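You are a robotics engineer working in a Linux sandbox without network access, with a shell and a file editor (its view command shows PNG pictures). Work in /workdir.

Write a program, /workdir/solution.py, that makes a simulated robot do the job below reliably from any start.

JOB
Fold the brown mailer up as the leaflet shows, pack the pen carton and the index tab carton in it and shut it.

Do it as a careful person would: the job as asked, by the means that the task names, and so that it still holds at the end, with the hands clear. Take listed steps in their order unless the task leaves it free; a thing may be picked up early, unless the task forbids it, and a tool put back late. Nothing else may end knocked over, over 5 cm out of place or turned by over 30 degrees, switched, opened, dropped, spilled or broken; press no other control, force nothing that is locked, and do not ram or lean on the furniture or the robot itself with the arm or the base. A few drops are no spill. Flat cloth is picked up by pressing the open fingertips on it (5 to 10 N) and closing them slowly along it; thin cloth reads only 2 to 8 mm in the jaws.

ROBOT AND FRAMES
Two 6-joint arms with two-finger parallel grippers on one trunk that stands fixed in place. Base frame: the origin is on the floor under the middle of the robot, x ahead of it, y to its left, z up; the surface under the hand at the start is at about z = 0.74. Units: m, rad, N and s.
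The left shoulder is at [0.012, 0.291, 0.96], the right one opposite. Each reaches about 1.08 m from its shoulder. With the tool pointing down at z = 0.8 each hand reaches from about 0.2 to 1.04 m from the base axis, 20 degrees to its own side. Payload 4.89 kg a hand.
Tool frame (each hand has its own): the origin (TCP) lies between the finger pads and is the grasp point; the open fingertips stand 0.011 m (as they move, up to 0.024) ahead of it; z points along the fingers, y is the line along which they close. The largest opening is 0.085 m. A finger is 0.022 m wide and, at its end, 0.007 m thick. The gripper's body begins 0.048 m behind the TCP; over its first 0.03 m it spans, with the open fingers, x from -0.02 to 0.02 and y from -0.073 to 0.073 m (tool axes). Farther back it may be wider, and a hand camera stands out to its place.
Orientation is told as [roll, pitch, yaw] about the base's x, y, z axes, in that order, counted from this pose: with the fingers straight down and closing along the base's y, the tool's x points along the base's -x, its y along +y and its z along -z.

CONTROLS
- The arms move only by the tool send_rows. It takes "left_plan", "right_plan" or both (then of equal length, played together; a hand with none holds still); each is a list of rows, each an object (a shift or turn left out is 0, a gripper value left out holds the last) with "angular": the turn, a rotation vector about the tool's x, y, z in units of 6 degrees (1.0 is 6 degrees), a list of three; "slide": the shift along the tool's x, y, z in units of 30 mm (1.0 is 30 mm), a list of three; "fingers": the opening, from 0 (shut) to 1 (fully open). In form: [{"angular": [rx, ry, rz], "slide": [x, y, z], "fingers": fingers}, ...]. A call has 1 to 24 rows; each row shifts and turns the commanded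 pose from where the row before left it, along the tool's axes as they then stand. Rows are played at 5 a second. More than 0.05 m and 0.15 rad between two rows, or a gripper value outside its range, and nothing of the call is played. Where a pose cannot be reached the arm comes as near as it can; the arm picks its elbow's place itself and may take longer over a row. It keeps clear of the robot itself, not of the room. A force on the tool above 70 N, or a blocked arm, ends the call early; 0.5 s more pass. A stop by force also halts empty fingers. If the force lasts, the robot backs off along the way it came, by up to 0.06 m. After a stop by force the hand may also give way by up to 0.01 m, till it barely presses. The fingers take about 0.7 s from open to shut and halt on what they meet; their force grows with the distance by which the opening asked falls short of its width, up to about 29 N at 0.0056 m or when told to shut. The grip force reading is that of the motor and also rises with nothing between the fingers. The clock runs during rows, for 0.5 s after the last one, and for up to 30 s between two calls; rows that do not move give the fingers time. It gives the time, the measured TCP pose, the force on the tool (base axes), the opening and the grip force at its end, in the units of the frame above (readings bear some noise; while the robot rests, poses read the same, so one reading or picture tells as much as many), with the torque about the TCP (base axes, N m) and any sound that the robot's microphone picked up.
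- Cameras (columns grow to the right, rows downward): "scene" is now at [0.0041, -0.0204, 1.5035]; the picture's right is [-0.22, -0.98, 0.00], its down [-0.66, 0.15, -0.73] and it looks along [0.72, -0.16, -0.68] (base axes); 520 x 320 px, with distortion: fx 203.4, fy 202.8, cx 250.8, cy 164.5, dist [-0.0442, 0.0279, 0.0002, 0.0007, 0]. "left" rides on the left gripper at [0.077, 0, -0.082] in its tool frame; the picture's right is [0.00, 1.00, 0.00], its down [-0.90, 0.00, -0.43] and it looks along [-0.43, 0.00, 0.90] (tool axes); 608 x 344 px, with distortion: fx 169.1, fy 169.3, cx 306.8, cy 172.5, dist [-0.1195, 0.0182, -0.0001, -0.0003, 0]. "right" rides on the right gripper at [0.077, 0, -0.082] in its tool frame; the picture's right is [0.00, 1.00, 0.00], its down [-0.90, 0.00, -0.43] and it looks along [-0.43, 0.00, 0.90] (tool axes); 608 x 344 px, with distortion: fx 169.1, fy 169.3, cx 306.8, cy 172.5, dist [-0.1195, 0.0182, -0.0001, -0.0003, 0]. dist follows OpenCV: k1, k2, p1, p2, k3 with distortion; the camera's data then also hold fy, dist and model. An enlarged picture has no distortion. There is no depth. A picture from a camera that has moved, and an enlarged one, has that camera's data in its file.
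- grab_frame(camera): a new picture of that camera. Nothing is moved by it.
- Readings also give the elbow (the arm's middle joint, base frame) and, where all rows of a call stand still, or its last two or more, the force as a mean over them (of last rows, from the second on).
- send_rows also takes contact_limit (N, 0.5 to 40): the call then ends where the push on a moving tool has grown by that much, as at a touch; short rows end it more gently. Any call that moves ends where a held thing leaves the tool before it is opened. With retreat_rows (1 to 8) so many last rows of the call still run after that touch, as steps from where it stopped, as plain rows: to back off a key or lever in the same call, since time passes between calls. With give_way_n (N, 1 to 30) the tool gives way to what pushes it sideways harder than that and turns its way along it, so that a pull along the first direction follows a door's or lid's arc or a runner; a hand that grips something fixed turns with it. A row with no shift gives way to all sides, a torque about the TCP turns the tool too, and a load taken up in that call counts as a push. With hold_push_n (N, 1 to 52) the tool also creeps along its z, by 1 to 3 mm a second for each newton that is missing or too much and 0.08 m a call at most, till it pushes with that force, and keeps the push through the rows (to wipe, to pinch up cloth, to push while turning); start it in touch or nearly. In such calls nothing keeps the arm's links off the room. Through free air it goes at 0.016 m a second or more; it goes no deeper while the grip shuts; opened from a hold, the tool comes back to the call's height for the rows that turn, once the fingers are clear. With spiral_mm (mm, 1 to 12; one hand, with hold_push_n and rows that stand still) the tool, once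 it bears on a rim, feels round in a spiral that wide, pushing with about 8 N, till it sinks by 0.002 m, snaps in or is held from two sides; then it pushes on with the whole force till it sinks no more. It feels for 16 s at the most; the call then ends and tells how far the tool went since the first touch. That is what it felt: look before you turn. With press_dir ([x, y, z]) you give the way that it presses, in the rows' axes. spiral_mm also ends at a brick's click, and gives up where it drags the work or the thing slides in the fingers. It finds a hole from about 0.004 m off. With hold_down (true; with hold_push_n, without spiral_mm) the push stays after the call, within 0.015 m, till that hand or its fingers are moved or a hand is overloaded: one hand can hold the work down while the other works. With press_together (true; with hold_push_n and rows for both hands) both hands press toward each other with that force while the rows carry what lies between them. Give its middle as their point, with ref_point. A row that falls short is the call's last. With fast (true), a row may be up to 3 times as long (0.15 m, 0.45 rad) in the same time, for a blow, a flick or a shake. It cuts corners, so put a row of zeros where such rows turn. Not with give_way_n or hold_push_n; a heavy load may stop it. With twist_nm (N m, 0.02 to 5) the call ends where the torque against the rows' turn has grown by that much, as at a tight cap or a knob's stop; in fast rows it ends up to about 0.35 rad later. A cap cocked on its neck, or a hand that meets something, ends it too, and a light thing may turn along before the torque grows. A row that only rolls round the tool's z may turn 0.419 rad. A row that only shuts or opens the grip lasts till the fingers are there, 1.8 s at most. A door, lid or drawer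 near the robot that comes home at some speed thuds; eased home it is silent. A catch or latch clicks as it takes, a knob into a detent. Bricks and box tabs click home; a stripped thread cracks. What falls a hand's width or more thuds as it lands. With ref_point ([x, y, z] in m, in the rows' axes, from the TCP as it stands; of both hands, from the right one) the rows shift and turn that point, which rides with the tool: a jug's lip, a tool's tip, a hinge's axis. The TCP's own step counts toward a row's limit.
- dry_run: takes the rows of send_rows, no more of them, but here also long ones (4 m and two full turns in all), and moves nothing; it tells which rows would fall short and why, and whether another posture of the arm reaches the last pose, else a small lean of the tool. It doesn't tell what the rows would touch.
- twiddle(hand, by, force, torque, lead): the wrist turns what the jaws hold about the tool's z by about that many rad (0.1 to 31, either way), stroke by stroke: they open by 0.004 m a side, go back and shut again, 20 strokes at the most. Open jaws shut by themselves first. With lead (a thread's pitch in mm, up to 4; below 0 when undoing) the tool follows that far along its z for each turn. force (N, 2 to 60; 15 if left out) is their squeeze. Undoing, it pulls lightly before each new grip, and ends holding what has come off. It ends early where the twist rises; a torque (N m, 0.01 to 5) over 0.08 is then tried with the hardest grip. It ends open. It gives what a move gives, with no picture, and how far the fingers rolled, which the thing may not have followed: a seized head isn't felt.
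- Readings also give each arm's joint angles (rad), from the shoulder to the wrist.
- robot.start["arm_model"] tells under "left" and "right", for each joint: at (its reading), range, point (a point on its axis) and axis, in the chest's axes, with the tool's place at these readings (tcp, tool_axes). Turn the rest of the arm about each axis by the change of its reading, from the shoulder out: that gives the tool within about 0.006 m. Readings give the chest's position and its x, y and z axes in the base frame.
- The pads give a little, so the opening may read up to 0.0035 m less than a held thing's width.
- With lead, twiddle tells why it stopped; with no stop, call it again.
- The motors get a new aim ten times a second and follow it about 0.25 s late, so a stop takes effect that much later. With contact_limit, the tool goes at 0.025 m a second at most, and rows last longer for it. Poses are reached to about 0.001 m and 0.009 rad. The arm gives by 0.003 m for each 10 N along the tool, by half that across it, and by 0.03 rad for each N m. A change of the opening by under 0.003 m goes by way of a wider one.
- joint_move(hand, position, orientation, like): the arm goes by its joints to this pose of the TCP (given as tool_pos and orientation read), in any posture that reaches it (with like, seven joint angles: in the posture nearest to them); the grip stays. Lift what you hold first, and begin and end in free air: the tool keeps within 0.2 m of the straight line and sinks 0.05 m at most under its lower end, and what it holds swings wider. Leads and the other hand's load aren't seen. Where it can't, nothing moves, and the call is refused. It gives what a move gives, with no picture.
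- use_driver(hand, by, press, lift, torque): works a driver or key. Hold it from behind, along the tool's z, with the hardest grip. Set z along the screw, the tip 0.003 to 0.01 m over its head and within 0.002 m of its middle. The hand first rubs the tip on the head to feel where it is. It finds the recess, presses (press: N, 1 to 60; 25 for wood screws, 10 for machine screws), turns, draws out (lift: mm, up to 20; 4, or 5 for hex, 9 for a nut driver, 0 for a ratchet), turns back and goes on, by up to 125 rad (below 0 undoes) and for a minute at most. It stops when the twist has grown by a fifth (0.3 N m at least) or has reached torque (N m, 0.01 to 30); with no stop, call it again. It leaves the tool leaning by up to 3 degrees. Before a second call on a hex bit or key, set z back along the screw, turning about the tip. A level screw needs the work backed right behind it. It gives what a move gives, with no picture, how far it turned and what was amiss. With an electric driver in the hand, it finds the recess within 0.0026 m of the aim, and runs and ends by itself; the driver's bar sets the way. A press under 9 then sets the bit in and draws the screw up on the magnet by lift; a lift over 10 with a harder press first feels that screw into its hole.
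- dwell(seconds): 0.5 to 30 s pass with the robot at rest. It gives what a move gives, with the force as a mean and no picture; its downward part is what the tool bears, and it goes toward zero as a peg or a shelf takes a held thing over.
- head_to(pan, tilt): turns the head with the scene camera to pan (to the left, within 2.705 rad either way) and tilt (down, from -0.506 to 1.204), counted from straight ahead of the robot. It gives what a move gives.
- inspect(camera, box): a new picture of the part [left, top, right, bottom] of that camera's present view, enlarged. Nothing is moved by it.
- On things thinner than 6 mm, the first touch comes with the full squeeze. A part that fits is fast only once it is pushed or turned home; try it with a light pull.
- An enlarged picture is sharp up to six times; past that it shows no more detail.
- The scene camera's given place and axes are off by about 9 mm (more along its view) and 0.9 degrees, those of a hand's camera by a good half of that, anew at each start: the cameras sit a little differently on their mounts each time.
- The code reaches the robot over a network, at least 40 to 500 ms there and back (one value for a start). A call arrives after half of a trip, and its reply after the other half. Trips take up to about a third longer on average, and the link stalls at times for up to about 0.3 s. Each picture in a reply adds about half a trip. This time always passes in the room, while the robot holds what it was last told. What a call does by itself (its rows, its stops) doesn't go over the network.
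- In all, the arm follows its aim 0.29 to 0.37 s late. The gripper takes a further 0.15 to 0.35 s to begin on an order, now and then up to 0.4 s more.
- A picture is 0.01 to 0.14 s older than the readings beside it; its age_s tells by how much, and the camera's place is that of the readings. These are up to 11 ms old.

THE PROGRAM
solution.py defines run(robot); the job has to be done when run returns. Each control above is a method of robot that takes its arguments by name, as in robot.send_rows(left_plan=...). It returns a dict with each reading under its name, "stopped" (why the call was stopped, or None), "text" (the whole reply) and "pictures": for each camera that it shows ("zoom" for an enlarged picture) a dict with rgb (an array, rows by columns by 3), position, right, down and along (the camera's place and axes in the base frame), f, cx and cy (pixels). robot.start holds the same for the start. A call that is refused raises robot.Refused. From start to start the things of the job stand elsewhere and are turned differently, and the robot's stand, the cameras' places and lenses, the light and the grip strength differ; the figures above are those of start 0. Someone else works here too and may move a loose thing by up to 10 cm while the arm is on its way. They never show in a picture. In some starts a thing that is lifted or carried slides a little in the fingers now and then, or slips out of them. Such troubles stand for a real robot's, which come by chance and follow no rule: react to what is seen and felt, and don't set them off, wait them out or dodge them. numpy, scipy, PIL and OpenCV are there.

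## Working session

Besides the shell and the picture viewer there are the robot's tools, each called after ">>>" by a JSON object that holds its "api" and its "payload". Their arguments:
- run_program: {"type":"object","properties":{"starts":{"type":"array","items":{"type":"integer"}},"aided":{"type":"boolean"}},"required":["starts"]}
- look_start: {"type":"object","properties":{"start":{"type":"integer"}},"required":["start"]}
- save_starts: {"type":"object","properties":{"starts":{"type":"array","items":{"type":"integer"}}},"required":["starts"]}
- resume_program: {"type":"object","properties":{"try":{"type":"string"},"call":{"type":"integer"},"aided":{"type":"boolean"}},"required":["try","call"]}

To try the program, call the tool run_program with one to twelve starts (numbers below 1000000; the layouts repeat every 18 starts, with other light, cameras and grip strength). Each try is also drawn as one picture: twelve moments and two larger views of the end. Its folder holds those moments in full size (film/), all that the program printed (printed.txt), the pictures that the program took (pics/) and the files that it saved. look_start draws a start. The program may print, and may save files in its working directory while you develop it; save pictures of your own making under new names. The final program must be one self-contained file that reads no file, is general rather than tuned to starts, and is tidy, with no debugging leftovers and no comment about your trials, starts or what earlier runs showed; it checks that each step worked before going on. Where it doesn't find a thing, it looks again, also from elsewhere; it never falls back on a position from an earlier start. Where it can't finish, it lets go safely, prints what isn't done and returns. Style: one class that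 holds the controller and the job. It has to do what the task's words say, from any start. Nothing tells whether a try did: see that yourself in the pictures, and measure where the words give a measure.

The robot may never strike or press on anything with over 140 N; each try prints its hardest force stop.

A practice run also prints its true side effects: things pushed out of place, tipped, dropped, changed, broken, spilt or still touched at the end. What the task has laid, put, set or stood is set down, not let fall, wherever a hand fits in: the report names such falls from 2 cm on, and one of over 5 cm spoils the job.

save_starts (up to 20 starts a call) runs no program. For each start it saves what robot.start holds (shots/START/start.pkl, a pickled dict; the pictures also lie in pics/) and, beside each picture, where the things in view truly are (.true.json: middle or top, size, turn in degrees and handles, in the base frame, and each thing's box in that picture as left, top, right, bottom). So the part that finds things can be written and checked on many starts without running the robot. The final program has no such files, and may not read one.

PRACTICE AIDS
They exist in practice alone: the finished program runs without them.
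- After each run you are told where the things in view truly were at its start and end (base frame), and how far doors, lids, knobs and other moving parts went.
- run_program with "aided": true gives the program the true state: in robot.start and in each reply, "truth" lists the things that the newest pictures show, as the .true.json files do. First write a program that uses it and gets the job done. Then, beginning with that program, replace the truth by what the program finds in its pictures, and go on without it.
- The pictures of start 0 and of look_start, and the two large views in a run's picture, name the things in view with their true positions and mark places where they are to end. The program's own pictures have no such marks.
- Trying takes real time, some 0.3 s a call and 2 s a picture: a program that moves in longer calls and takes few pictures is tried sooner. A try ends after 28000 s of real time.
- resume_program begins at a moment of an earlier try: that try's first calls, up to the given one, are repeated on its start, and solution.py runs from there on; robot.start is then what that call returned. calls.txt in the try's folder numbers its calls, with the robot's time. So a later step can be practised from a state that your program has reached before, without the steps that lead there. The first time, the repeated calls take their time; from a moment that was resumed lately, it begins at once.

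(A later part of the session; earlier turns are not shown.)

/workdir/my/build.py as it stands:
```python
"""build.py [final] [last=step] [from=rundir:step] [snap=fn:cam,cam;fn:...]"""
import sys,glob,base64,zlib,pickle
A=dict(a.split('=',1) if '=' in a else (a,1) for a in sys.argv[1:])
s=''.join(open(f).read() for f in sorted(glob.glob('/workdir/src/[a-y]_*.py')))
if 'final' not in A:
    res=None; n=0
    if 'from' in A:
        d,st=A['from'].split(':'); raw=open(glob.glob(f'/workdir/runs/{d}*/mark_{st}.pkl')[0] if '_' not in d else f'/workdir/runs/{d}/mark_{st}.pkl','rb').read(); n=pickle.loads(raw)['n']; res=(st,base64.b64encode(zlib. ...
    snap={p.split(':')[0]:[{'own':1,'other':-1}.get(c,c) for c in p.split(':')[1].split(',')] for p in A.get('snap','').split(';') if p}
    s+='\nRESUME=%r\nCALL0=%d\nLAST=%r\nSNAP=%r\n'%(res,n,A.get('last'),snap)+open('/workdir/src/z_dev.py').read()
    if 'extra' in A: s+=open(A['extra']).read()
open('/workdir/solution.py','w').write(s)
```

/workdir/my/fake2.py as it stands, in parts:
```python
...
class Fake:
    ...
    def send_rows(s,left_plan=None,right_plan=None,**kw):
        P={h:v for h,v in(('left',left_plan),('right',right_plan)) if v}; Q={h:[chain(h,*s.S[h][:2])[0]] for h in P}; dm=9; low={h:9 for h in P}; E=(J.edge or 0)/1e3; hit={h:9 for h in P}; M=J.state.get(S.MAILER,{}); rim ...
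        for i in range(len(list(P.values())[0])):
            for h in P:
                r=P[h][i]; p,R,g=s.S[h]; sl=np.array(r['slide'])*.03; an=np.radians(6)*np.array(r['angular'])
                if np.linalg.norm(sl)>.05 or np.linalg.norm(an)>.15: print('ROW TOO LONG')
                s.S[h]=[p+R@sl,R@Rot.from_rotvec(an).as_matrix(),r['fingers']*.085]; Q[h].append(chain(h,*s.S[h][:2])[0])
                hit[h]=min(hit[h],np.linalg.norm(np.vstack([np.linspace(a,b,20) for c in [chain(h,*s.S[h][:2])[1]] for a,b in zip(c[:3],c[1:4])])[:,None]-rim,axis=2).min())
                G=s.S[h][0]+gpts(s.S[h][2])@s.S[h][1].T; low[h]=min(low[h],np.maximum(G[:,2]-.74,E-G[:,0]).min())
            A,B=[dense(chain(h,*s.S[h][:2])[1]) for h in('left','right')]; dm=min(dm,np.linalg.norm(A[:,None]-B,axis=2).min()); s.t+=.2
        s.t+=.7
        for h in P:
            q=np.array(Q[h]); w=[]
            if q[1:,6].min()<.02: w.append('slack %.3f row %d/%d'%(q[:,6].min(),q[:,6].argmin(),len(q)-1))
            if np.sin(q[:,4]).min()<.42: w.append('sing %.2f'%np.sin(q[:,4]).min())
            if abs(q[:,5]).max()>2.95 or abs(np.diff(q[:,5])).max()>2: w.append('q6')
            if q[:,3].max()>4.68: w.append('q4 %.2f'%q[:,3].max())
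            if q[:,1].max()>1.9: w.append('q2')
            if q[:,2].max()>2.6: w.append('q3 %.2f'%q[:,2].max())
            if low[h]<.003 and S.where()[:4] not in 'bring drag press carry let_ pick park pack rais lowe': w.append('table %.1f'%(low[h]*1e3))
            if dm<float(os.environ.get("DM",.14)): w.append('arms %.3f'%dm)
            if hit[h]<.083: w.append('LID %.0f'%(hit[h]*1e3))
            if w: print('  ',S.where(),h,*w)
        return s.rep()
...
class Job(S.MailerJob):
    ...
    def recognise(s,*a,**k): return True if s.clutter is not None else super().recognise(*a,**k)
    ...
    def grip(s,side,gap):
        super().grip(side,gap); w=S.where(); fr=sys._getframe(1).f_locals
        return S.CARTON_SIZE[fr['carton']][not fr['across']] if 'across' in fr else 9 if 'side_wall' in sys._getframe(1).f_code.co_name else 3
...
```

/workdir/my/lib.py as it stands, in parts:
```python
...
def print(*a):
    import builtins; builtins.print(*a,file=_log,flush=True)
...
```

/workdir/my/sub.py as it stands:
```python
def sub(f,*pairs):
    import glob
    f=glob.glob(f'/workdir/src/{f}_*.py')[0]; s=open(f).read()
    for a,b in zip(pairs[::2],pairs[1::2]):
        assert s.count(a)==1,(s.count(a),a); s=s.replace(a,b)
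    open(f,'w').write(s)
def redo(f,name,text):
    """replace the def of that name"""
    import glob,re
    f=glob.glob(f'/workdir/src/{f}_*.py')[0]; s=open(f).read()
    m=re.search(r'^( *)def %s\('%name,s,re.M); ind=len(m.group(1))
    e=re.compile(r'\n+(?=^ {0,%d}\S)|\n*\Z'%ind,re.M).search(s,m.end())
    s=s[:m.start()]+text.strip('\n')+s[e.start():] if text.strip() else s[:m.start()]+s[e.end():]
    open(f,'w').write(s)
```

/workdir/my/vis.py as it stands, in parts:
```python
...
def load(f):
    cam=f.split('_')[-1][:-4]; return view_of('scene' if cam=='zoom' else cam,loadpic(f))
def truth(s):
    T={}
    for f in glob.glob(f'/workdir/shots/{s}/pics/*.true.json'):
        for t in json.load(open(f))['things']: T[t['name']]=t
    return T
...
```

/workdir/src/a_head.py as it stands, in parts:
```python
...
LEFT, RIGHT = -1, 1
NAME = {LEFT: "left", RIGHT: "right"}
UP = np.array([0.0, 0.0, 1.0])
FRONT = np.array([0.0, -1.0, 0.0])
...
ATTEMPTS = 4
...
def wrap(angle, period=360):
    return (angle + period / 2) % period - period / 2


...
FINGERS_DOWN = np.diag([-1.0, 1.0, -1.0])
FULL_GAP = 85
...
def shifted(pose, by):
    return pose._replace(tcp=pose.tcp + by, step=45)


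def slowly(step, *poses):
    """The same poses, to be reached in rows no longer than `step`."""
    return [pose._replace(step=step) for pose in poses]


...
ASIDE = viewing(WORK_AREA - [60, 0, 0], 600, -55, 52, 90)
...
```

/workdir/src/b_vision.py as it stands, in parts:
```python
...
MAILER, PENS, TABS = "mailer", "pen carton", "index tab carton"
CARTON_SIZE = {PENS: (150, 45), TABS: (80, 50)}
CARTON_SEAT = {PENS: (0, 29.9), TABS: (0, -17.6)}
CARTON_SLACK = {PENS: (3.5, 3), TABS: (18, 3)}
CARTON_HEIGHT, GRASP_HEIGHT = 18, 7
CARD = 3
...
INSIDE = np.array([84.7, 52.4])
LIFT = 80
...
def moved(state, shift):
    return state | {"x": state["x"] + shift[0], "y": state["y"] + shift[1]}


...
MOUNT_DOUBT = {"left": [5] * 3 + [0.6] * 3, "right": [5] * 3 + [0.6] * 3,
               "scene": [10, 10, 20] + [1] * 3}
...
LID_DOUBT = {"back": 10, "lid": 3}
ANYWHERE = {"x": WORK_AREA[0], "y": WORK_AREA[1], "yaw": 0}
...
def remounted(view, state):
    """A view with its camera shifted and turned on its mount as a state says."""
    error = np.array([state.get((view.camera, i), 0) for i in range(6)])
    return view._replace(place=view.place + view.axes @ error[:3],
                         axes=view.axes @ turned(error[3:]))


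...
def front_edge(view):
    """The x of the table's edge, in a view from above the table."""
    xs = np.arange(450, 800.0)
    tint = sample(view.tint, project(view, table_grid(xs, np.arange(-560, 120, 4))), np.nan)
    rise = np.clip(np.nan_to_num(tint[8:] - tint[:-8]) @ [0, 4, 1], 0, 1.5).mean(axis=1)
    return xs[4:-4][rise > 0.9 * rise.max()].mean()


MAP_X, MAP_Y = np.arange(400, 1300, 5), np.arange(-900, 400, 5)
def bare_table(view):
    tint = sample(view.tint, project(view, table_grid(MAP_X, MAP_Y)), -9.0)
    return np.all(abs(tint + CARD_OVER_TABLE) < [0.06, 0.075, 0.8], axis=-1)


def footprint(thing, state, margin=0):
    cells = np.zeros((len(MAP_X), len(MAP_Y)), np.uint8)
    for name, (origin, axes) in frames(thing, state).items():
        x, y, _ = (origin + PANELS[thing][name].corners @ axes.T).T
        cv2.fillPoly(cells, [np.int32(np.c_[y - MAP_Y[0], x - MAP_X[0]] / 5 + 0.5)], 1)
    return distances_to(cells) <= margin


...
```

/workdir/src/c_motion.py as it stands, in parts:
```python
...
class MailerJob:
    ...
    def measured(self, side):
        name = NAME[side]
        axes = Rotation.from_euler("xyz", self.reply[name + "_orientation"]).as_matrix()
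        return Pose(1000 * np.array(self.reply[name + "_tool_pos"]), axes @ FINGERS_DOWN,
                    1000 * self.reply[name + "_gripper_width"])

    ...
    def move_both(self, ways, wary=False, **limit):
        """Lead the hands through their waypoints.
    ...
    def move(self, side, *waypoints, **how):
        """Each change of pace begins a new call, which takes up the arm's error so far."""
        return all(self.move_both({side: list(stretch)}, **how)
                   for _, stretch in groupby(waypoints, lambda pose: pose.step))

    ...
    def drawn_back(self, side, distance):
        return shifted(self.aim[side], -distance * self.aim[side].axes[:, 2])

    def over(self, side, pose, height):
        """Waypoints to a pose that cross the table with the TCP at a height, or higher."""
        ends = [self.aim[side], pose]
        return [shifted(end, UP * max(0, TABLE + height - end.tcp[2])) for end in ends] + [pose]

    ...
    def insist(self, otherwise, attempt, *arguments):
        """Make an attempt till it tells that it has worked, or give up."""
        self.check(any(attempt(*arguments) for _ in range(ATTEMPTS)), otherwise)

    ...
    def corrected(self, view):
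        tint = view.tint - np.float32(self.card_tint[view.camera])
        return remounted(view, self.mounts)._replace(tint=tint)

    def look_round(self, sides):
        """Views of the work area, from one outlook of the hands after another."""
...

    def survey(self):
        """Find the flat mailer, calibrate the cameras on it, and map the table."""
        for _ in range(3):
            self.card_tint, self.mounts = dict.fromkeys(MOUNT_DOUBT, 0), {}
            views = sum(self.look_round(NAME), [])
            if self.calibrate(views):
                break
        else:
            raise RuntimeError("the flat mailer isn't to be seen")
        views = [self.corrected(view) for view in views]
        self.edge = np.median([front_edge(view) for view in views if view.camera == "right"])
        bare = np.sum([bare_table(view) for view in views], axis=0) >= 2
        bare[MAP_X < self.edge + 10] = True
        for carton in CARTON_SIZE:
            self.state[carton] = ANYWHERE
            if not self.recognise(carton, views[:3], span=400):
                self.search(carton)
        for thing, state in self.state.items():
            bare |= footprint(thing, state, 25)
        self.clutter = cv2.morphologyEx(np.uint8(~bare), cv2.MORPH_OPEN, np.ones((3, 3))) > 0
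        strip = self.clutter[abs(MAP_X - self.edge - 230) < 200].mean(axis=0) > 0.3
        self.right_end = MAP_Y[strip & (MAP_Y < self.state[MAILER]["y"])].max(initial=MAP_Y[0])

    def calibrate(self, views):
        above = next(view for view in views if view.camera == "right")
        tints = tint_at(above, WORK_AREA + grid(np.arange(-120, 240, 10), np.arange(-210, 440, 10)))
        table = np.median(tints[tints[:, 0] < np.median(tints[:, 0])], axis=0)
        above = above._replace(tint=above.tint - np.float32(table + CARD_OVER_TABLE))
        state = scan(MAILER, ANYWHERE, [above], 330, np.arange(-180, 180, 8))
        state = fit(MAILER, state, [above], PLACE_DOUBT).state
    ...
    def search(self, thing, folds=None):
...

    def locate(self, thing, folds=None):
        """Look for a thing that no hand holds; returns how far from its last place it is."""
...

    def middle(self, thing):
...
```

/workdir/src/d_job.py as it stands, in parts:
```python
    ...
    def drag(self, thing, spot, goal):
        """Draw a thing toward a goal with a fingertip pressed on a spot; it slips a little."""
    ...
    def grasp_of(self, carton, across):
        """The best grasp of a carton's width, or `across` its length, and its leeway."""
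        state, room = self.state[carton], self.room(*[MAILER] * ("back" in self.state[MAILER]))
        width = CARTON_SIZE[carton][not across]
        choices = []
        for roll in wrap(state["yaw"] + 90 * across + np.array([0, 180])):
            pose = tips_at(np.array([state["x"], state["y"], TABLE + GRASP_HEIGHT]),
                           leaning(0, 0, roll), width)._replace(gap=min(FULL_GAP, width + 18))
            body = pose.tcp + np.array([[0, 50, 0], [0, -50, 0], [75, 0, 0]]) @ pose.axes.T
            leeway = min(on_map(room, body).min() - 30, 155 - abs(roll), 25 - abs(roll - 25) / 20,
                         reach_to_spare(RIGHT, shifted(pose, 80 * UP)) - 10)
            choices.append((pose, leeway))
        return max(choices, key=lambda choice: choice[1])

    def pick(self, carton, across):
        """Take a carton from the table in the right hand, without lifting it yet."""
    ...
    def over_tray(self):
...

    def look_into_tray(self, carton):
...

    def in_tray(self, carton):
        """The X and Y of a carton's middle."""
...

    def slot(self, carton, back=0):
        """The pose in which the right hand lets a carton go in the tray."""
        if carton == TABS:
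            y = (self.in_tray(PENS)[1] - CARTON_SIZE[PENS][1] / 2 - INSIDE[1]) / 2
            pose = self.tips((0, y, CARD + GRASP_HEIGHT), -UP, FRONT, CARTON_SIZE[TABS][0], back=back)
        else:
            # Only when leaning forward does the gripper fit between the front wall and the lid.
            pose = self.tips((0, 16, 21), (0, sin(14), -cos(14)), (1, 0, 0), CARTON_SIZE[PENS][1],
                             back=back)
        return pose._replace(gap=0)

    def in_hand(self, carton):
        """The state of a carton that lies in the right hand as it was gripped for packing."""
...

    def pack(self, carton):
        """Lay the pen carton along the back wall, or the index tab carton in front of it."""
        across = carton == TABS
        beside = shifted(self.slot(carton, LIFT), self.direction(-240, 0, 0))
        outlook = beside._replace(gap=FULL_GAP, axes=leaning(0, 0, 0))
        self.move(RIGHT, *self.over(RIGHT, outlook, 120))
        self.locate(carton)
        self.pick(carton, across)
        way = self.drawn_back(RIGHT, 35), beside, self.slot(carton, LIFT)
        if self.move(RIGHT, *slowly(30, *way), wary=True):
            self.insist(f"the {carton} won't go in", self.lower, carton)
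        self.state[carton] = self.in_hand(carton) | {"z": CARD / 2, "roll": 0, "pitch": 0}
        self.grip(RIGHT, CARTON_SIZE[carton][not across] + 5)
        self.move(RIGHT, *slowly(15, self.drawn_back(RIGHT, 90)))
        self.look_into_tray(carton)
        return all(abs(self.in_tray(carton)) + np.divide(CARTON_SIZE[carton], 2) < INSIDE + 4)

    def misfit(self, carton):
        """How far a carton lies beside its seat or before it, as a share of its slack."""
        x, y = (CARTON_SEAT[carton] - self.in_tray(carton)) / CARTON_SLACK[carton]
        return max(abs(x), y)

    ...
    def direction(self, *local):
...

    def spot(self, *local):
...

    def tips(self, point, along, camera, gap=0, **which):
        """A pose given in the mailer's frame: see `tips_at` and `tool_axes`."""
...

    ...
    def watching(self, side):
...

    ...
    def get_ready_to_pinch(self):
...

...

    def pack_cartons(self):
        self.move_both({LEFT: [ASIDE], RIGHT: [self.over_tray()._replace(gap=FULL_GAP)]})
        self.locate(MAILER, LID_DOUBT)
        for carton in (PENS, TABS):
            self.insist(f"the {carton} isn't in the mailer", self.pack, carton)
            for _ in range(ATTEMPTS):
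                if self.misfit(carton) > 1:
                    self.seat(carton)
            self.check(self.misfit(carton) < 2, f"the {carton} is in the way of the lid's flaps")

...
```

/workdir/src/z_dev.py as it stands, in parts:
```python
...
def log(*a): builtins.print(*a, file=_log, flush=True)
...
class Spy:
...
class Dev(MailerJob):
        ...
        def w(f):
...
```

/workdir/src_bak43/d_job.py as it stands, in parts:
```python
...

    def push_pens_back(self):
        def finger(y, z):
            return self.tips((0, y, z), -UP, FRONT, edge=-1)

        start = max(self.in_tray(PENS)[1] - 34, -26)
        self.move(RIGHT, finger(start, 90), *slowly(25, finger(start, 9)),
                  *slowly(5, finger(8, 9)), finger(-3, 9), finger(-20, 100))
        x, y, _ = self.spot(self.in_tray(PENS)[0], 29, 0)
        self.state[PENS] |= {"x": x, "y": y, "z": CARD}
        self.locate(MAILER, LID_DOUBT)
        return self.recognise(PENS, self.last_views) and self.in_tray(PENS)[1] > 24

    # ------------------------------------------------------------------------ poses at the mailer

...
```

```bash
cd /workdir; cat > my/surv.py <<'E'
import sys,os,pickle,glob,json,cv2,numpy as np
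sys.path[:0]=['/workdir','/workdir/my']
from vis import *
six={}
for n in range(18):
    T=truth(n); six[n]=T['figure six block']['centre'][1]*1e3 if 'figure six block' in T else np.nan
ims=[]
for d in sorted(glob.glob('/workdir/runs/0[34]*/mark_make_room.pkl')):
    m=pickle.load(open(d,'rb')); d=os.path.dirname(d); n=int(d.split('start')[-1])%18
    P=sorted(glob.glob(d+'/pics/*.png'))[3:12]
    try: V=[load(f) for f in P]; V=[remounted(v,m['mounts'])._replace(tint=v.tint-np.float32(m['card_tint'][v.camera])) for v in V]
    except Exception as e: continue
    bare=np.sum([bare_table(v) for v in V],0)>=2; edge=m['edge']
    if edge<10: continue
    cov=np.any([footprint(t,s,25) for t,s in m['state'].items()],0)
    rows=abs(MAP_X-edge-230)<200
    cl=cv2.morphologyEx(np.uint8(~(bare|cov|(MAP_X<edge+10)[:,None])),cv2.MORPH_OPEN,np.ones((3,3)))>0
    f=lambda strip: MAP_Y[strip&(MAP_Y<m['state'][MAILER]['y'])].max(initial=-900)-(six[n]-777)
    print(d[14:],'old %+.0f'%f(cl[rows].mean(0)>.3),'new %+.0f'%f(cl[rows].sum(0)>np.maximum(6,.5*(~cov)[rows].sum(0))),end=' | ')
    if d[14:17]>='042': ims.append(np.dstack([255*cl,120*cov,200*bare]).astype(np.uint8)[::-1,::-1])
while len(ims)%4: ims.append(ims[0]*0)
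cv2.imwrite('/workdir/my/a.png',np.vstack([np.hstack(ims[i:i+4]) for i in range(0,len(ims),4)]))
E
python my/surv.py
```

```text
036_start0 old +0 new +0 | 036_start1 old +nan new +nan | 036_start13 old -5 new -5 | 036_start5 old +0 new -5 | 037_start11 old +0 new +0 | 037_start12 old +0 new +0 | 037_start13 old -5 new -5 | 037_start5 old +0 new -5 | 038_start11 old +0 new +0 | 038_start12 old +0 new +0 | 038_start13 old -5 new -5 | 038_start5 old +0 new -5 | 039_start11 old +0 new +0 | 039_start12 old +0 new +0 | 039_start13 old -5 new -5 | 039_start5 old +0 new -5 | 040_start11 old +0 new +0 | 040_start15 old -5 new -5 | 040_start4 old -5 new -5 | 040_start8 old +0 new +0 | 041_start11 old +0 new +0 | 041_start15 old -5 new -5 | 041_start4 old -5 new -5 | 041_start8 old +0 new -5 | 042_start11 old +0 new +0 | 042_start15 old -5 new -5 | 042_start4 old -5 new -5 | 042_start8 old +0 new -5 | 043_start18 old +0 new +0 | 043_start21 old -5 new -5 | 043_start24 old +0 new +0 | 043_start8 old +0 new -5 | 047_start25 old -30 new +0 | 047_start27 old +0 new +0 | 047_start28 old -5 new -5 | 047_start30 old -5 new -5 | 
```

View /workdir/my/a.png

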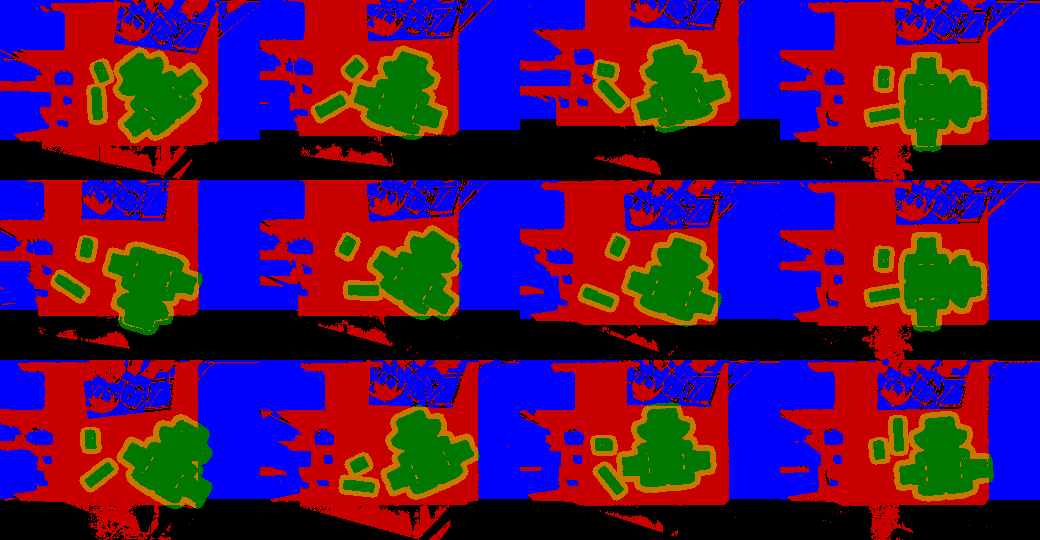

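```bash
cd /workdir; grep -c "def seat" src/d_job.py; PYTHONPATH=my python - <<'E'
from sub import *
sub('b','''CARTON_SEAT = {PENS: (0, 29.9), TABS: (0, -17.6)}
CARTON_SLACK = {PENS: (3.5, 3), TABS: (18, 3)}
''','')
redo('c','survey','''    def survey(self):
        """Find the flat mailer, calibrate the cameras on it, find the cartons, and map the table."""
        for _ in range(ATTEMPTS):
            self.card_tint, self.mounts = dict.fromkeys(MOUNT_DOUBT, 0), {}
            views = sum(self.look_round(NAME), [])
            if self.calibrate(views):
                break
        else:
            raise RuntimeError("the flat mailer isn't to be seen")
        views = [self.corrected(view) for view in views]
        for carton in CARTON_SIZE:
            self.state[carton] = ANYWHERE
            if not self.recognise(carton, views[:3], span=400):
                self.search(carton)
        self.map_table(views)

    def map_table(self, views):
        """Find the table's front edge, its right end, and what stands on it or beside it."""
        self.edge = np.median([front_edge(view) for view in views if view.camera == "right"])
        bare = np.sum([bare_table(view) for view in views], axis=0) >= 2
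        bare[MAP_X < self.edge + 10] = True
        covered = np.any([footprint(*item, 25) for item in self.state.items()], axis=0)
        other = np.uint8(~bare & ~covered)
        self.clutter = cv2.morphologyEx(other, cv2.MORPH_OPEN, np.ones((3, 3))) > 0
        strip = abs(MAP_X - self.edge - 230) < 200
        beyond = self.clutter[strip].sum(axis=0) > np.maximum(6, np.sum(~covered[strip], axis=0) / 2)
        self.right_end = MAP_Y[beyond & (MAP_Y < self.state[MAILER]["y"])].max(initial=MAP_Y[0])
        self.clutter[np.ix_(strip, MAP_Y <= self.right_end)] = True
''')
redo('d','misfit','')
redo('d','seat','''    def push_pens_back(self):
        def finger(y, z):
            return self.tips((0, y, z), -UP, FRONT, edge=-1)

        x, y = self.in_tray(PENS)
        start = max(y - 36, -26)
        self.move(RIGHT, finger(start, 90), *slowly(25, finger(start, 9)),
                  *slowly(5, finger(8, 9), finger(-3, 9)), self.over_tray())
        x, y, _ = self.spot(x, INSIDE[1] - CARTON_SIZE[PENS][1] / 2, 0)
        self.state[PENS] |= {"x": x, "y": y}
        self.look_into_tray(PENS)
        return self.in_tray(PENS)[1] > 24
''')
redo('d','pack','''    def pack(self, carton):
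        """Lay the pen carton along the back wall, or the index tab carton in front of it."""
        across, way = carton == TABS, [self.slot(carton, LIFT)]
        if not self.is_inside(carton):
            way.insert(0, shifted(way[0], self.direction(-240, 0, 0)))
            outlook = way[0]._replace(gap=FULL_GAP, axes=FINGERS_DOWN)
            self.move(RIGHT, *self.over(RIGHT, outlook, 120))
            self.locate(carton)
        self.pick(carton, across)
        if self.move(RIGHT, *slowly(30, self.drawn_back(RIGHT, 35), *way), wary=True):
            self.insist(f"the {carton} won't go in", self.lower, carton)
        slipped = self.measured(RIGHT).gap < 30
        self.state[carton] = self.in_hand(carton) | {"z": CARD, "roll": 0, "pitch": 0}
        self.grip(RIGHT, CARTON_SIZE[carton][not across] + 5)
        self.move(RIGHT, *slowly(15, self.drawn_back(RIGHT, 90)))
        self.look_into_tray(carton)
        if not self.is_inside(carton):
            self.state[carton]["z"] = 0
            return False
        return not (slipped and carton == TABS and self.in_tray(TABS)[1] < -18)
''')
redo('d','pack_cartons','''    def pack_cartons(self):
        self.move_both({LEFT: [ASIDE], RIGHT: [self.over_tray()._replace(gap=FULL_GAP)]})
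        self.locate(MAILER, LID_DOUBT)
        self.insist(f"the {PENS} isn't in the mailer", self.pack, PENS)
        self.insist(f"the {PENS} doesn't lie against the back wall", self.push_pens_back)
        self.insist(f"the {TABS} isn't in the mailer", self.pack, TABS)
''')
sub('d','''    def slot(self, carton, back=0):''','''    def is_inside(self, carton):
        return all(abs(self.in_tray(carton)) + np.divide(CARTON_SIZE[carton], 2) < INSIDE + 4)

    def slot(self, carton, back=0):''','''        state, room = self.state[carton], self.room(*[MAILER] * ("back" in self.state[MAILER]))
        width = CARTON_SIZE[carton][not across]
''','''        state, width = self.state[carton], CARTON_SIZE[carton][not across]
        hindered = "back" in self.state[MAILER] and not self.is_inside(carton)
        room = self.room(MAILER) if hindered else self.room()
''')
E
python my/build.py; python -c "import solution"; sed -i 's/def looks_rather.*/def choose_fold(s,n,f): return list(f)[0]/;s/park pack rais lowe/park pack crea brea lowe/' my/fake2.py; python my/fake2.py 25 1 2>&1 | tail; grep -n "def lower" -A22 src/d_job.py
```

```text
1
Traceback (most recent call last):
  File "/workdir/my/fake2.py", line 64, in <module>
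    F=Fake(n); J=Job(F); J.o=[]; print('start',n); J.run(); print('  edge',J.edge,J.right_end,'t %.0f'%F.t,*J.o)
  File "/workdir/my/fake2.py", line 10, in __init__
    st=pickle.load(open(f'/workdir/shots/{n}/start.pkl','rb'))
                   ~~~~^^^^^^^^^^^^^^^^^^^^^^^^^^^^^^^^^^^^^^
FileNotFoundError: [Errno 2] No such file or directory: '/workdir/shots/25/start.pkl'
199:    def lower(self, carton):
200-        """See how far a carton has slid in the jaws and lower it; False if it catches on a rim."""
201-        self.locate(MAILER, LID_DOUBT)
202-        self.state[carton] = self.in_hand(carton)
203-        gripped, down = self.middle(carton), self.slot(carton)
204-        self.recognise(carton, self.last_views, {"z": 3, "roll": 4, "pitch": 4}, span=0)
205-        down = shifted(down, down.axes[:, 0] * (down.axes[:, 0] @ (gripped - self.middle(carton))))
206-        above, near = (shifted(down, -back * down.axes[:, 2]) for back in (LIFT, 25))
207-        self.move(RIGHT, above, near, *slowly(8, down), wary=True, contact_limit=6)
208-        here = self.measured(RIGHT)
209-        if here.tcp[2] > down.tcp[2] + 8:
210-            return here.gap < 30 or not self.move(RIGHT, above, wary=True)
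211-        if carton == TABS:
212-            # Against the pen carton, it leaves room for the tuck flap behind the front wall.
213-            snug = shifted(self.aim[RIGHT], self.direction(0, 7, 1))
214-            self.move(RIGHT, *slowly(3, snug), wary=True)
215-        return True
216-
217-    def pack(self, carton):
218-        """Lay the pen carton along the back wall, or the index tab carton in front of it."""
219-        across, way = carton == TABS, [self.slot(carton, LIFT)]
220-        if not self.is_inside(carton):
221-            way.insert(0, shifted(way[0], self.direction(-240, 0, 0)))
```

```bash
cd /workdir; PYTHONPATH=my python - <<'E'
from sub import *
redo('d','lower','''    def holds_carton(self):
        return self.measured(RIGHT).gap > 30

    def lower(self, carton):
        """See how far a carton has slid in the jaws and lower it; False if it catches on a rim."""
        self.locate(MAILER, LID_DOUBT)
        if not self.holds_carton():
            return True
        self.state[carton] = self.in_hand(carton)
        gripped, down = self.middle(carton), self.slot(carton)
        self.recognise(carton, self.last_views, {"z": 3, "roll": 4, "pitch": 4}, span=0)
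        sideways, _, along = down.axes.T
        down = shifted(down, sideways * (sideways @ (gripped - self.middle(carton))))
        above, near = shifted(down, -LIFT * along), shifted(down, -25 * along)
        self.move(RIGHT, above, near, *slowly(8, down), wary=True, contact_limit=6)
        if not self.holds_carton():
            return True
        if self.measured(RIGHT).tcp[2] > down.tcp[2] + 12:
            return not self.move(RIGHT, above, wary=True)
        if carton == TABS:
            # Against the pen carton, it leaves room for the tuck flap behind the front wall.
            snug = shifted(self.aim[RIGHT], self.direction(0, 7, 1))
            self.move(RIGHT, *slowly(3, snug), wary=True)
        return True
''')
sub('d','slipped = self.measured(RIGHT).gap < 30','slipped = not self.holds_carton()')
E
cat > my/x_fault.py <<'E'

class Faulty(Dev):
    F = set()
    def on(s, f):
        if f in s.F: s.F.remove(f); log('FAULT', f); return True
    def survey(s):
        super().survey(); m = s.state[MAILER]
        s.F = set(min(PLAN, key=lambda p: abs(p[0] - m['y']) + abs(p[1] - wrap(m['yaw'])))[2].split())
    def drop(s):
        g = s.measured(RIGHT).gap; s.grip(RIGHT, g + 5); s.grip(RIGHT, 0)
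    def move(s, side, *w, **k):
        fr = sys._getframe(1); c = fr.f_locals.get('carton')
        if fr.f_code.co_name == 'pack' and k.get('wary'):
            if s.on('early' + c[0]): Dev.move(s, side, w[0], shifted(w[0], .3 * (w[1].tcp - w[0].tcp))); s.drop(); return False
            if s.on('rim' + c[0]): Dev.move(s, side, *w[:-1], shifted(w[-1], s.direction(-75, 0, 0))); s.drop(); return False
        if fr.f_code.co_name == 'lead_lid_down' and len(w) == 6 and s.on('lid'): w = w[:1]
        return Dev.move(s, side, *w, **k)
    def lower(s, c):
        if s.on('above' + c[0]): s.drop()
        return super().lower(c)
    def fold_ear(s, side, wall):
        if s.on(NAME[side] + wall): s.state[MAILER][side, wall + ' ear'] = 88; return
        super().fold_ear(side, wall)
    def break_back_crease(s):
        if s.on('nobreak'): s.state[MAILER] |= {'back': 18, 'lid': 0}; return
        super().break_back_crease()
    def behind_back_wall(s, folds, style=None):
        if 'weak' in s.F:
            folds = [min(f, 110) for f in folds]
            if style: s.on('weak')
        return super().behind_back_wall(folds, style)
    def raise_front_wall(s):
        if s.on('moved'):
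            m = dict(s.state[MAILER]); s.move(LEFT, shifted(s.aim[LEFT], [-30, 50, 200]), ASIDE); s.move(RIGHT, s.watching(RIGHT))
            s.drag(MAILER, s.spot(0, 0, 3), moved(m, [50, -30])); s.get_ready_to_pinch(); s.state[MAILER] = m
        super().raise_front_wall()
def run(robot):
    global T0; T0 = time.time()
    Faulty(Spy(robot)).run()
PLAN = [(-425, -121, 'earlyp abovei'), (-453, -67, 'abovep rightfront leftback lid'), (-334, -85, 'weak rimp'), (-421, -85, 'moved rimi')]
E
python my/build.py extra=my/x_fault.py; python -c "import solution"
```

```text
(no output)
```

>>> {"api": "run_program", "payload": {"starts": [25,27,28,30], "aided": true}}

```text
start 25: the program ran to its end; ended at 657 s after 422 calls; force stops 0; side effects: order tabs was dropped, not set down; index tab carton was let fall 7 cm into its place; picture: runs/049_start25/film.png
truly, at the start (base frame, m): brown mailer middle [0.734, -0.425, 0.741], turned -121.0 degrees; pen carton middle [0.722, -0.1, 0.749], turned 128.0 degrees; brown mailer inside top [0.738, -0.427, 0.743], turned -121.0 degrees; index tab carton middle [0.894, -0.056, 0.749], turned 4.0 degrees; brown mailer right front ear middle [0.605, -0.48, 0.741], turned to -0.0 degrees (shut 90.0, open 0.0); brown mailer right inner wall middle [0.636, -0.589, 0.741], turned to 0.0 degrees (shut 90.0, open 0.0); brown mailer right wall top middle [0.653, -0.561, 0.741], turned to 0.0 degrees (shut 90.0, open 0.0); figure eight block middle [0.665, 0.492, 0.765], turned -95.0 degrees; brown mailer right outer wall middle [0.671, -0.532, 0.741], turned to -0.0 degrees (shut 90.0, open 0.0); word block middle [0.67, 0.382, 0.765], turned -92.0 degrees; brown mailer front wall middle [0.662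, -0.382, 0.741], turned to 0.0 degrees (shut 90.0, open 0.0); brown mailer right back ear middle [0.747, -0.566, 0.741], turned to 0.0 degrees (shut 90.0, open 0.0); figure two block middle [0.67, 0.272, 0.765], turned -84.0 degrees; brown mailer back wall middle [0.807, -0.469, 0.741], turned to -0.0 degrees (shut 90.0, open 0.0)
truly, at the end (base frame, m): brown mailer middle [0.645, -0.239, 0.741], turned -93.0 degrees; brown mailer right wall top middle [0.641, -0.33, 0.803], turned to 81.6 degrees (shut 90.0, open 0.0); brown mailer left wall top middle [0.65, -0.149, 0.803], turned to 79.9 degrees (shut 90.0, open 0.0); brown mailer right outer wall middle [0.641, -0.333, 0.772], turned to 89.6 degrees (shut 90.0, open 0.0); brown mailer left outer wall middle [0.65, -0.146, 0.772], turned to 89.6 degrees (shut 90.0, open 0.0); brown mailer right inner wall middle [0.641, -0.326, 0.774], turned to 97.7 degrees (shut 90.0, open 0.0); brown mailer right front ear middle [0.608, -0.328, 0.773], turned to 89.4 degrees (shut 90.0, open 0.0); brown mailer left inner wall middle [0.649, -0.153, 0.774], turned to 99.4 degrees (shut 90.0, open 0.0); brown mailer left lid wing middle [0.65, -0.158, 0.778], turned to 89.9 degrees (shut 90.0, open 0.0); brown mailer left front ear middle [0.616, -0.148, 0.773], turned to 89.4 degrees (shut 90.0, open 0.0); brown mailer lid middle [0.646, -0.239, 0.8], turned to 91.2 degrees (shut 90.0, open 0.0); figure six block middle [0.68, 0.182, 0.765], turned -93.0 degrees; brown mailer back wall middle [0.699, -0.242, 0.772], turned to 91.3 degrees (shut 90.0, open 0.0); brown mailer tuck flap middle [0.594, -0.237, 0.771], turned to 88.2 degrees (shut 90.0, open 0.0); brown mailer front wall middle [0.588, -0.237, 0.772], turned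 to 83.4 degrees (shut 90.0, open 0.0); figure three block middle [0.79, 0.157, 0.765], turned -85.0 degrees
truly, parts that move: brown mailer right front ear turns from 90 (shut) to 0 (open) degrees: -0 at the start, -0 to 155.6 on the way, 89.4 at the end; brown mailer right inner wall turns from 90 (shut) to 0 (open) degrees: 0 at the start, 0 to 109.6 on the way, 97.7 at the end; brown mailer right wall top turns from 90 (shut) to 0 (open) degrees: 0 at the start, 0 to 95.5 on the way, 81.6 at the end; brown mailer right outer wall turns from 90 (shut) to 0 (open) degrees: -0 at the start, -0 to 90.2 on the way, 89.6 at the end; brown mailer front wall turns from 90 (shut) to 0 (open) degrees: 0 at the start, -0.5 to 103.3 on the way, 83.4 at the end; brown mailer right back ear turns from 90 (shut) to 0 (open) degrees: 0 at the start, -27.9 to 158.7 on the way, 89.5 at the end; brown mailer back wall turns from 90 (shut) to 0 (open) degrees: -0 at the start, -0.1 to 147 on the way, 91.3 at the end; brown mailer left outer wall turns from 90 (shut) to 0 (open) degrees: -0 at the start, -0 to 90 on the way, 89.6 at the end

start 27: the program ran to its end; ended at 383 s after 256 calls; force stops 1, the hardest at 70 N; side effects: order pens was dropped, not set down; pen carton was let fall 9 cm into its place; picture: runs/049_start27/film.png
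truly, at the start (base frame, m): brown mailer middle [0.771, -0.453, 0.741], turned -67.0 degrees; pen carton middle [0.667, -0.097, 0.749], turned 83.0 degrees; brown mailer inside top [0.775, -0.452, 0.743], turned -67.0 degrees; index tab carton middle [0.771, -0.098, 0.749], turned 117.0 degrees; figure six block middle [0.68, 0.082, 0.765], turned -93.0 degrees; figure three block middle [0.79, 0.057, 0.765], turned -85.0 degrees; figure two block middle [0.67, 0.172, 0.765], turned -84.0 degrees; grooved post middle [0.9, 0.049, 0.798], turned -180.0 degrees; grooved post middle [0.9, 0.101, 0.798], turned -180.0 degrees; word block middle [0.67, 0.282, 0.765], turned -92.0 degrees; post holder middle [0.9, 0.075, 0.755], turned -90.0 degrees; brown mailer left inner wall middle [0.696, -0.278, 0.741], turned to 0.0 degrees (shut 90.0, open 0.0); sign foot middle [0.8, 0.28, 0.771], turned -90.0 degrees; brown mailer left wall top middle [0.709, -0.308, 0.741], turned to 0.0 degrees (shut 90.0, open 0.0); brown mailer left front ear middle [0.65, -0.382, 0.741], turned to -0.0 degrees (shut 90.0, open 0.0); brown mailer front wall middle [0.694, -0.486, 0.741], turned to 0.0 degrees (shut 90.0, open 0.0)
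truly, at the end (base frame, m): brown mailer middle [0.662, -0.548, 0.741], turned -90.0 degrees; pen carton middle [0.661, -0.547, 0.752], turned 91.0 degrees; brown mailer inside top [0.666, -0.548, 0.743], turned -90.0 degrees; index tab carton middle [0.771, -0.098, 0.749], turned 117.0 degrees; brown mailer lid middle [0.729, -0.548, 0.854], turned to 0.0 degrees (shut 90.0, open 0.0); brown mailer front wall middle [0.607, -0.548, 0.772], turned to 88.3 degrees (shut 90.0, open 0.0); brown mailer tuck flap middle [0.738, -0.548, 0.933], turned to 0.5 degrees (shut 90.0, open 0.0); brown mailer right wall top middle [0.662, -0.638, 0.803], turned to 79.0 degrees (shut 90.0, open 0.0); brown mailer left wall top middle [0.662, -0.458, 0.803], turned to 79.7 degrees (shut 90.0, open 0.0); brown mailer right inner wall middle [0.662, -0.635, 0.774], turned to 100.2 degrees (shut 90.0, open 0.0); brown mailer left inner wall middle [0.662, -0.462, 0.774], turned to 99.5 degrees (shut 90.0, open 0.0); brown mailer left front ear middle [0.631, -0.458, 0.771], turned to 89.5 degrees (shut 90.0, open 0.0); brown mailer back wall middle [0.72, -0.548, 0.772], turned to 83.5 degrees (shut 90.0, open 0.0); brown mailer right lid wing middle [0.729, -0.652, 0.855], turned to 0.7 degrees (shut 90.0, open 0.0); brown mailer left lid wing middle [0.729, -0.444, 0.855], turned to 0.0 degrees (shut 90.0, open 0.0); brown mailer right outer wall middle [0.662, -0.642, 0.772], turned to 89.6 degrees (shut 90.0, open 0.0)
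truly, parts that move: brown mailer left inner wall turns from 90 (shut) to 0 (open) degrees: 0 at the start, 0 to 109.7 on the way, 99.5 at the end; brown mailer left wall top turns from 90 (shut) to 0 (open) degrees: 0 at the start, 0 to 89 on the way, 79.7 at the end; brown mailer left front ear turns from 90 (shut) to 0 (open) degrees: -0 at the start, -0 to 151.3 on the way, 89.5 at the end; brown mailer front wall turns from 90 (shut) to 0 (open) degrees: 0 at the start, -2.4 to 103.1 on the way, 88.3 at the end; brown mailer left back ear turns from 90 (shut) to 0 (open) degrees: 0 at the start, -28.4 to 168.4 on the way, 89.6 at the end; brown mailer left lid wing turns from 90 (shut) to 0 (open) degrees: 0 at the start, 0 to 0 on the way, 0 at the end; brown mailer back wall turns from 90 (shut) to 0 (open) degrees: -0 at the start, -0.4 to 147.1 on the way, 83.5 at the end; brown mailer left outer wall turns from 90 (shut) to 0 (open) degrees: -0 at the start, -0 to 90.1 on the way, 89.6 at the end
Stopped: stopped in row 4 (right hand): the force on the tool passed its limit at 70 N (the readings are from after the stop); the commanded pose is now the measured one. Not done: packing the cartons, folding the lid's flaps, shutting the lid.

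start 28: the program ran to its end; ended at 488 s after 283 calls; force stops 0; side effects: pen carton was let fall 5 cm into its place; picture: runs/049_start28/film.png
truly, at the start (base frame, m): brown mailer middle [0.781, -0.334, 0.741], turned -85.0 degrees; pen carton middle [0.694, -0.056, 0.749], turned -141.0 degrees; brown mailer inside top [0.785, -0.333, 0.743], turned -85.0 degrees; index tab carton middle [0.869, -0.022, 0.749], turned -90.0 degrees; figure six block middle [0.68, 0.132, 0.765], turned -93.0 degrees; figure two block middle [0.67, 0.222, 0.765], turned -84.0 degrees; figure three block middle [0.79, 0.107, 0.765], turned -85.0 degrees; word block middle [0.67, 0.332, 0.765], turned -92.0 degrees; brown mailer right front ear middle [0.707, -0.454, 0.741], turned to -0.0 degrees (shut 90.0, open 0.0); brown mailer front wall middle [0.697, -0.34, 0.741], turned to 0.0 degrees (shut 90.0, open 0.0); brown mailer left front ear middle [0.689, -0.227, 0.741], turned to -0.0 degrees (shut 90.0, open 0.0); grooved post middle [0.9, 0.099, 0.798], turned -180.0 degrees; grooved post middle [0.9, 0.151, 0.798], turned -180.0 degrees; brown mailer right outer wall middle [0.79, -0.457, 0.741], turned to -0.0 degrees (shut 90.0, open 0.0); figure eight block middle [0.665, 0.442, 0.765], turned -95.0 degrees; brown mailer right wall top middle [0.793, -0.491, 0.741], turned to 0.0 degrees (shut 90.0, open 0.0)
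truly, at the end (base frame, m): brown mailer middle [0.663, -0.504, 0.741], turned -90.0 degrees; pen carton middle [0.66, -0.448, 0.794], turned -90.0 degrees; brown mailer inside top [0.667, -0.505, 0.743], turned -90.0 degrees; index tab carton middle [0.869, -0.022, 0.749], turned -90.0 degrees; brown mailer left lid wing middle [0.724, -0.4, 0.855], turned to 0.0 degrees (shut 90.0, open 0.0); brown mailer tuck flap middle [0.728, -0.505, 0.934], turned to 0.3 degrees (shut 90.0, open 0.0); brown mailer left wall top middle [0.663, -0.414, 0.803], turned to 80.6 degrees (shut 90.0, open 0.0); brown mailer lid middle [0.723, -0.505, 0.855], turned to 0.2 degrees (shut 90.0, open 0.0); brown mailer left outer wall middle [0.663, -0.411, 0.772], turned to 89.6 degrees (shut 90.0, open 0.0); brown mailer left front ear middle [0.632, -0.414, 0.771], turned to 89.5 degrees (shut 90.0, open 0.0); brown mailer front wall middle [0.608, -0.504, 0.772], turned to 88.3 degrees (shut 90.0, open 0.0); brown mailer back wall middle [0.719, -0.505, 0.772], turned to 86.7 degrees (shut 90.0, open 0.0); brown mailer right lid wing middle [0.723, -0.609, 0.855], turned to 1.3 degrees (shut 90.0, open 0.0); brown mailer right wall top middle [0.663, -0.595, 0.803], turned to 82.4 degrees (shut 90.0, open 0.0); brown mailer right inner wall middle [0.663, -0.591, 0.773], turned to 96.9 degrees (shut 90.0, open 0.0); brown mailer right outer wall middle [0.663, -0.598, 0.772], turned to 89.6 degrees (shut 90.0, open 0.0)
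truly, parts that move: brown mailer right front ear turns from 90 (shut) to 0 (open) degrees: -0 at the start, -0 to 157.4 on the way, 89.5 at the end; brown mailer front wall turns from 90 (shut) to 0 (open) degrees: 0 at the start, -2.4 to 102.8 on the way, 88.3 at the end; brown mailer left front ear turns from 90 (shut) to 0 (open) degrees: -0 at the start, -0 to 147.9 on the way, 89.5 at the end; brown mailer right outer wall turns from 90 (shut) to 0 (open) degrees: -0 at the start, -0 to 90.4 on the way, 89.6 at the end; brown mailer right wall top turns from 90 (shut) to 0 (open) degrees: 0 at the start, 0 to 98.1 on the way, 82.4 at the end; brown mailer back wall turns from 90 (shut) to 0 (open) degrees: -0 at the start, -0.1 to 148.6 on the way, 86.7 at the end; brown mailer right back ear turns from 90 (shut) to 0 (open) degrees: 0 at the start, -35.1 to 158.9 on the way, 89.5 at the end; brown mailer lid turns from 90 (shut) to 0 (open) degrees: -0 at the start, -0 to 2.8 on the way, 0.2 at the end
Stopped: the pen carton isn't to be seen. Not done: packing the cartons, folding the lid's flaps, shutting the lid.

start 30: the program ran to its end; ended at 675 s after 394 calls; force stops 0; side effects: none; picture: runs/049_start30/film.png
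truly, at the start (base frame, m): brown mailer middle [0.738, -0.421, 0.741], turned -85.0 degrees; pen carton middle [0.918, -0.195, 0.749], turned 3.0 degrees; brown mailer inside top [0.741, -0.421, 0.743], turned -85.0 degrees; index tab carton middle [0.843, -0.098, 0.749], turned -174.0 degrees; brown mailer front wall middle [0.654, -0.428, 0.741], turned to 0.0 degrees (shut 90.0, open 0.0); brown mailer right front ear middle [0.664, -0.541, 0.741], turned to -0.0 degrees (shut 90.0, open 0.0); figure six block middle [0.68, 0.132, 0.765], turned -93.0 degrees; brown mailer left front ear middle [0.645, -0.315, 0.741], turned to -0.0 degrees (shut 90.0, open 0.0); brown mailer right outer wall middle [0.748, -0.545, 0.741], turned to -0.0 degrees (shut 90.0, open 0.0); brown mailer right wall top middle [0.751, -0.578, 0.741], turned to 0.0 degrees (shut 90.0, open 0.0); brown mailer right inner wall middle [0.754, -0.611, 0.741], turned to 0.0 degrees (shut 90.0, open 0.0); figure two block middle [0.67, 0.222, 0.765], turned -84.0 degrees; figure three block middle [0.79, 0.107, 0.765], turned -85.0 degrees; brown mailer left outer wall middle [0.727, -0.297, 0.741], turned to -0.0 degrees (shut 90.0, open 0.0); brown mailer left wall top middle [0.724, -0.264, 0.741], turned to 0.0 degrees (shut 90.0, open 0.0); brown mailer right back ear middle [0.83, -0.527, 0.741], turned to 0.0 degrees (shut 90.0, open 0.0)
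truly, at the end (base frame, m): brown mailer middle [0.636, -0.245, 0.741], turned -99.0 degrees; brown mailer right wall top middle [0.621, -0.335, 0.803], turned to 78.6 degrees (shut 90.0, open 0.0); brown mailer left wall top middle [0.65, -0.156, 0.803], turned to 79.1 degrees (shut 90.0, open 0.0); brown mailer right outer wall middle [0.621, -0.338, 0.772], turned to 89.6 degrees (shut 90.0, open 0.0); brown mailer left outer wall middle [0.65, -0.153, 0.772], turned to 89.6 degrees (shut 90.0, open 0.0); brown mailer right inner wall middle [0.622, -0.331, 0.774], turned to 100.6 degrees (shut 90.0, open 0.0); brown mailer left front ear middle [0.616, -0.151, 0.773], turned to 89.6 degrees (shut 90.0, open 0.0); brown mailer left inner wall middle [0.649, -0.16, 0.774], turned to 100.1 degrees (shut 90.0, open 0.0); brown mailer left lid wing middle [0.649, -0.165, 0.778], turned to 90.2 degrees (shut 90.0, open 0.0); figure six block middle [0.68, 0.132, 0.765], turned -93.0 degrees; figure three block middle [0.79, 0.107, 0.765], turned -85.0 degrees; brown mailer lid middle [0.636, -0.246, 0.8], turned to 91.2 degrees (shut 90.0, open 0.0); brown mailer back wall middle [0.688, -0.254, 0.772], turned to 91.3 degrees (shut 90.0, open 0.0); brown mailer tuck flap middle [0.585, -0.237, 0.771], turned to 88.2 degrees (shut 90.0, open 0.0); brown mailer front wall middle [0.579, -0.236, 0.771], turned to 82.8 degrees (shut 90.0, open 0.0); figure two block middle [0.67, 0.222, 0.765], turned -84.0 degrees
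truly, parts that move: brown mailer front wall turns from 90 (shut) to 0 (open) degrees: 0 at the start, -0.4 to 103.8 on the way, 82.8 at the end; brown mailer right front ear turns from 90 (shut) to 0 (open) degrees: -0 at the start, -0 to 149 on the way, 89.4 at the end; brown mailer left front ear turns from 90 (shut) to 0 (open) degrees: -0 at the start, -0 to 160.5 on the way, 89.6 at the end; brown mailer right outer wall turns from 90 (shut) to 0 (open) degrees: -0 at the start, -0 to 90.2 on the way, 89.6 at the end; brown mailer right wall top turns from 90 (shut) to 0 (open) degrees: 0 at the start, 0 to 81.6 on the way, 78.6 at the end; brown mailer right inner wall turns from 90 (shut) to 0 (open) degrees: 0 at the start, 0 to 109.8 on the way, 100.6 at the end; brown mailer left outer wall turns from 90 (shut) to 0 (open) degrees: -0 at the start, -0 to 90.3 on the way, 89.6 at the end; brown mailer left wall top turns from 90 (shut) to 0 (open) degrees: 0 at the start, 0 to 89 on the way, 79.1 at the end
```

```bash
cd /workdir; python my/sumr.py 049; for d in runs/049*; do grep -h -E "FOLD|FAULT" $d/log.txt | tr -d '\n' | sed "s/FOLD//g;s/rival//g"; echo; done
```

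```text
== 049_start25 
   bw=16 | bw=87 l=0 | bw=86 rbe=92 | bw=84 lbe=96 | bw=84 l=-1 tf=53 llw=90 rlw=91 | ['PENin(-1,30,-0)'] ['INDin(-3,-17,-0)']
   break_back_cre:16 crease_back_wa:17 press_side_wal:34
== 049_start27 Stopped: stopped in row 4 (right hand): the force on the tool passed its limit at 70 N (the readings
   bw=15 | bw=87 l=0 | bw=84 rbe=91 | bw=82 lbe=98 | ['PENin(-1,-1,1)'] []
   crease_back_wa:23 press_side_wal:50
     SEE[36] bring_to_edge:841 mai NO 106/383 (773,-453,-67) err 2.0 0.0 0.5 |
     207 press_side_wall_home stopped in row 4 (left hand): the held thing left the tool; the comman
     235 drop heard: thud
     248 push_pens_back stopped in row 4 (right hand): the force on the tool passed its limit 
== 049_start28 Stopped: the pen carton isn't to be seen. Not done: packing the cartons, folding the lid's flaps, sh
   bw=16 | bw=61 | bw=88 l=1 | bw=88 rbe=92 | bw=88 lbe=96 | [] []
   break_back_cre:20 crease_back_wa:22 press_side_wal:48
     SEE[256] pack:999 pen NO 34/138 (659,-428,90) err -0.9 19.7 0.0 tilt35 |
     SEE[260] pack:999 pen NO 33/138 (659,-428,90) err -0.9 19.7 0.0 tilt35 |
     SEE[265] search:748 pen NO 29/138 (659,-428,90) err -0.9 19.7 0.0 tilt35 |
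     SEE[270] search:748 pen NO 14/138 (659,-428,90) err -0.9 19.7 0.0 tilt35 |
     SEE[275] search:748 pen NO 18/127 (659,-428,90) err -0.9 19.7 0.0 tilt35 |
== 049_start30 
   bw=16 | bw=87 l=0 | bw=74 l=0 | bw=85 rbe=92 | bw=82 lbe=95 | bw=82 l=-1 tf=52 llw=90 rlw=90 | ['PENin(2,31,-0)'] ['INDin(1,-18,0)']
   break_back_cre:18 crease_back_wa:17 press_side_wal:42
     245 pack stopped in row 9 (right hand): the held thing left the tool; the comma
     SEE[255] pack:999 ind NO 0/90 (636,-432,90) err -172.5 -303.5 -76.2 |
     SEE[259] pack:999 ind NO 0/90 (636,-432,90) err -172.5 -303.5 -76.2 |
     284 lower stopped in row 3 (right hand): the force on the tool changed by as muc
     384 lead_lid_down stopped in row 5 (left hand): the held thing left the tool; the comman
   back 85  -0.72/21635   (1, 'back ear') 88  -0.89/1961   (1, 'front ear') 88  -0.42/1556   (-1, 'back ear') 88  -0.87/1497   (-1, 'front ear') 88  -0.64/1199FAULT earlypFAULT abovei   tuck 51  -0.50/6445   lid 90  -0.25/2120
   back 87  -0.77/21793FAULT rightfront   (1, 'back ear') 88  -0.92/1944   (1, 'front ear') 0  +0.91/1178   (1, 'back ear') 88  -0.91/1989   (1, 'front ear') 88  -0.45/1246FAULT leftback   (-1, 'back ear') 0  +0.89/1516   (-1, 'front ear') 88  -0.70/1470   (-1, 'back ear') 88  -0.93/1546   (-1, 'front ear') 88  -0.73/1544FAULT abovep
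FAULT weak   back 61  -0.27/479   back 88  -0.76/22463   (1, 'back ear') 88  -0.96/1834   (1, 'front ear') 88  -0.49/1224   (-1, 'back ear') 88  -0.93/1400   (-1, 'front ear') 88  -0.63/1134FAULT rimp
   back 86  -0.76/21451FAULT moved   (1, 'back ear') 88  -0.93/1884   (1, 'front ear') 88  -0.34/983   (-1, 'back ear') 88  -0.82/1476   (-1, 'front ear') 88  -0.46/1258FAULT rimi   tuck 50  -0.57/5913   lid 90  -0.35/2092
```

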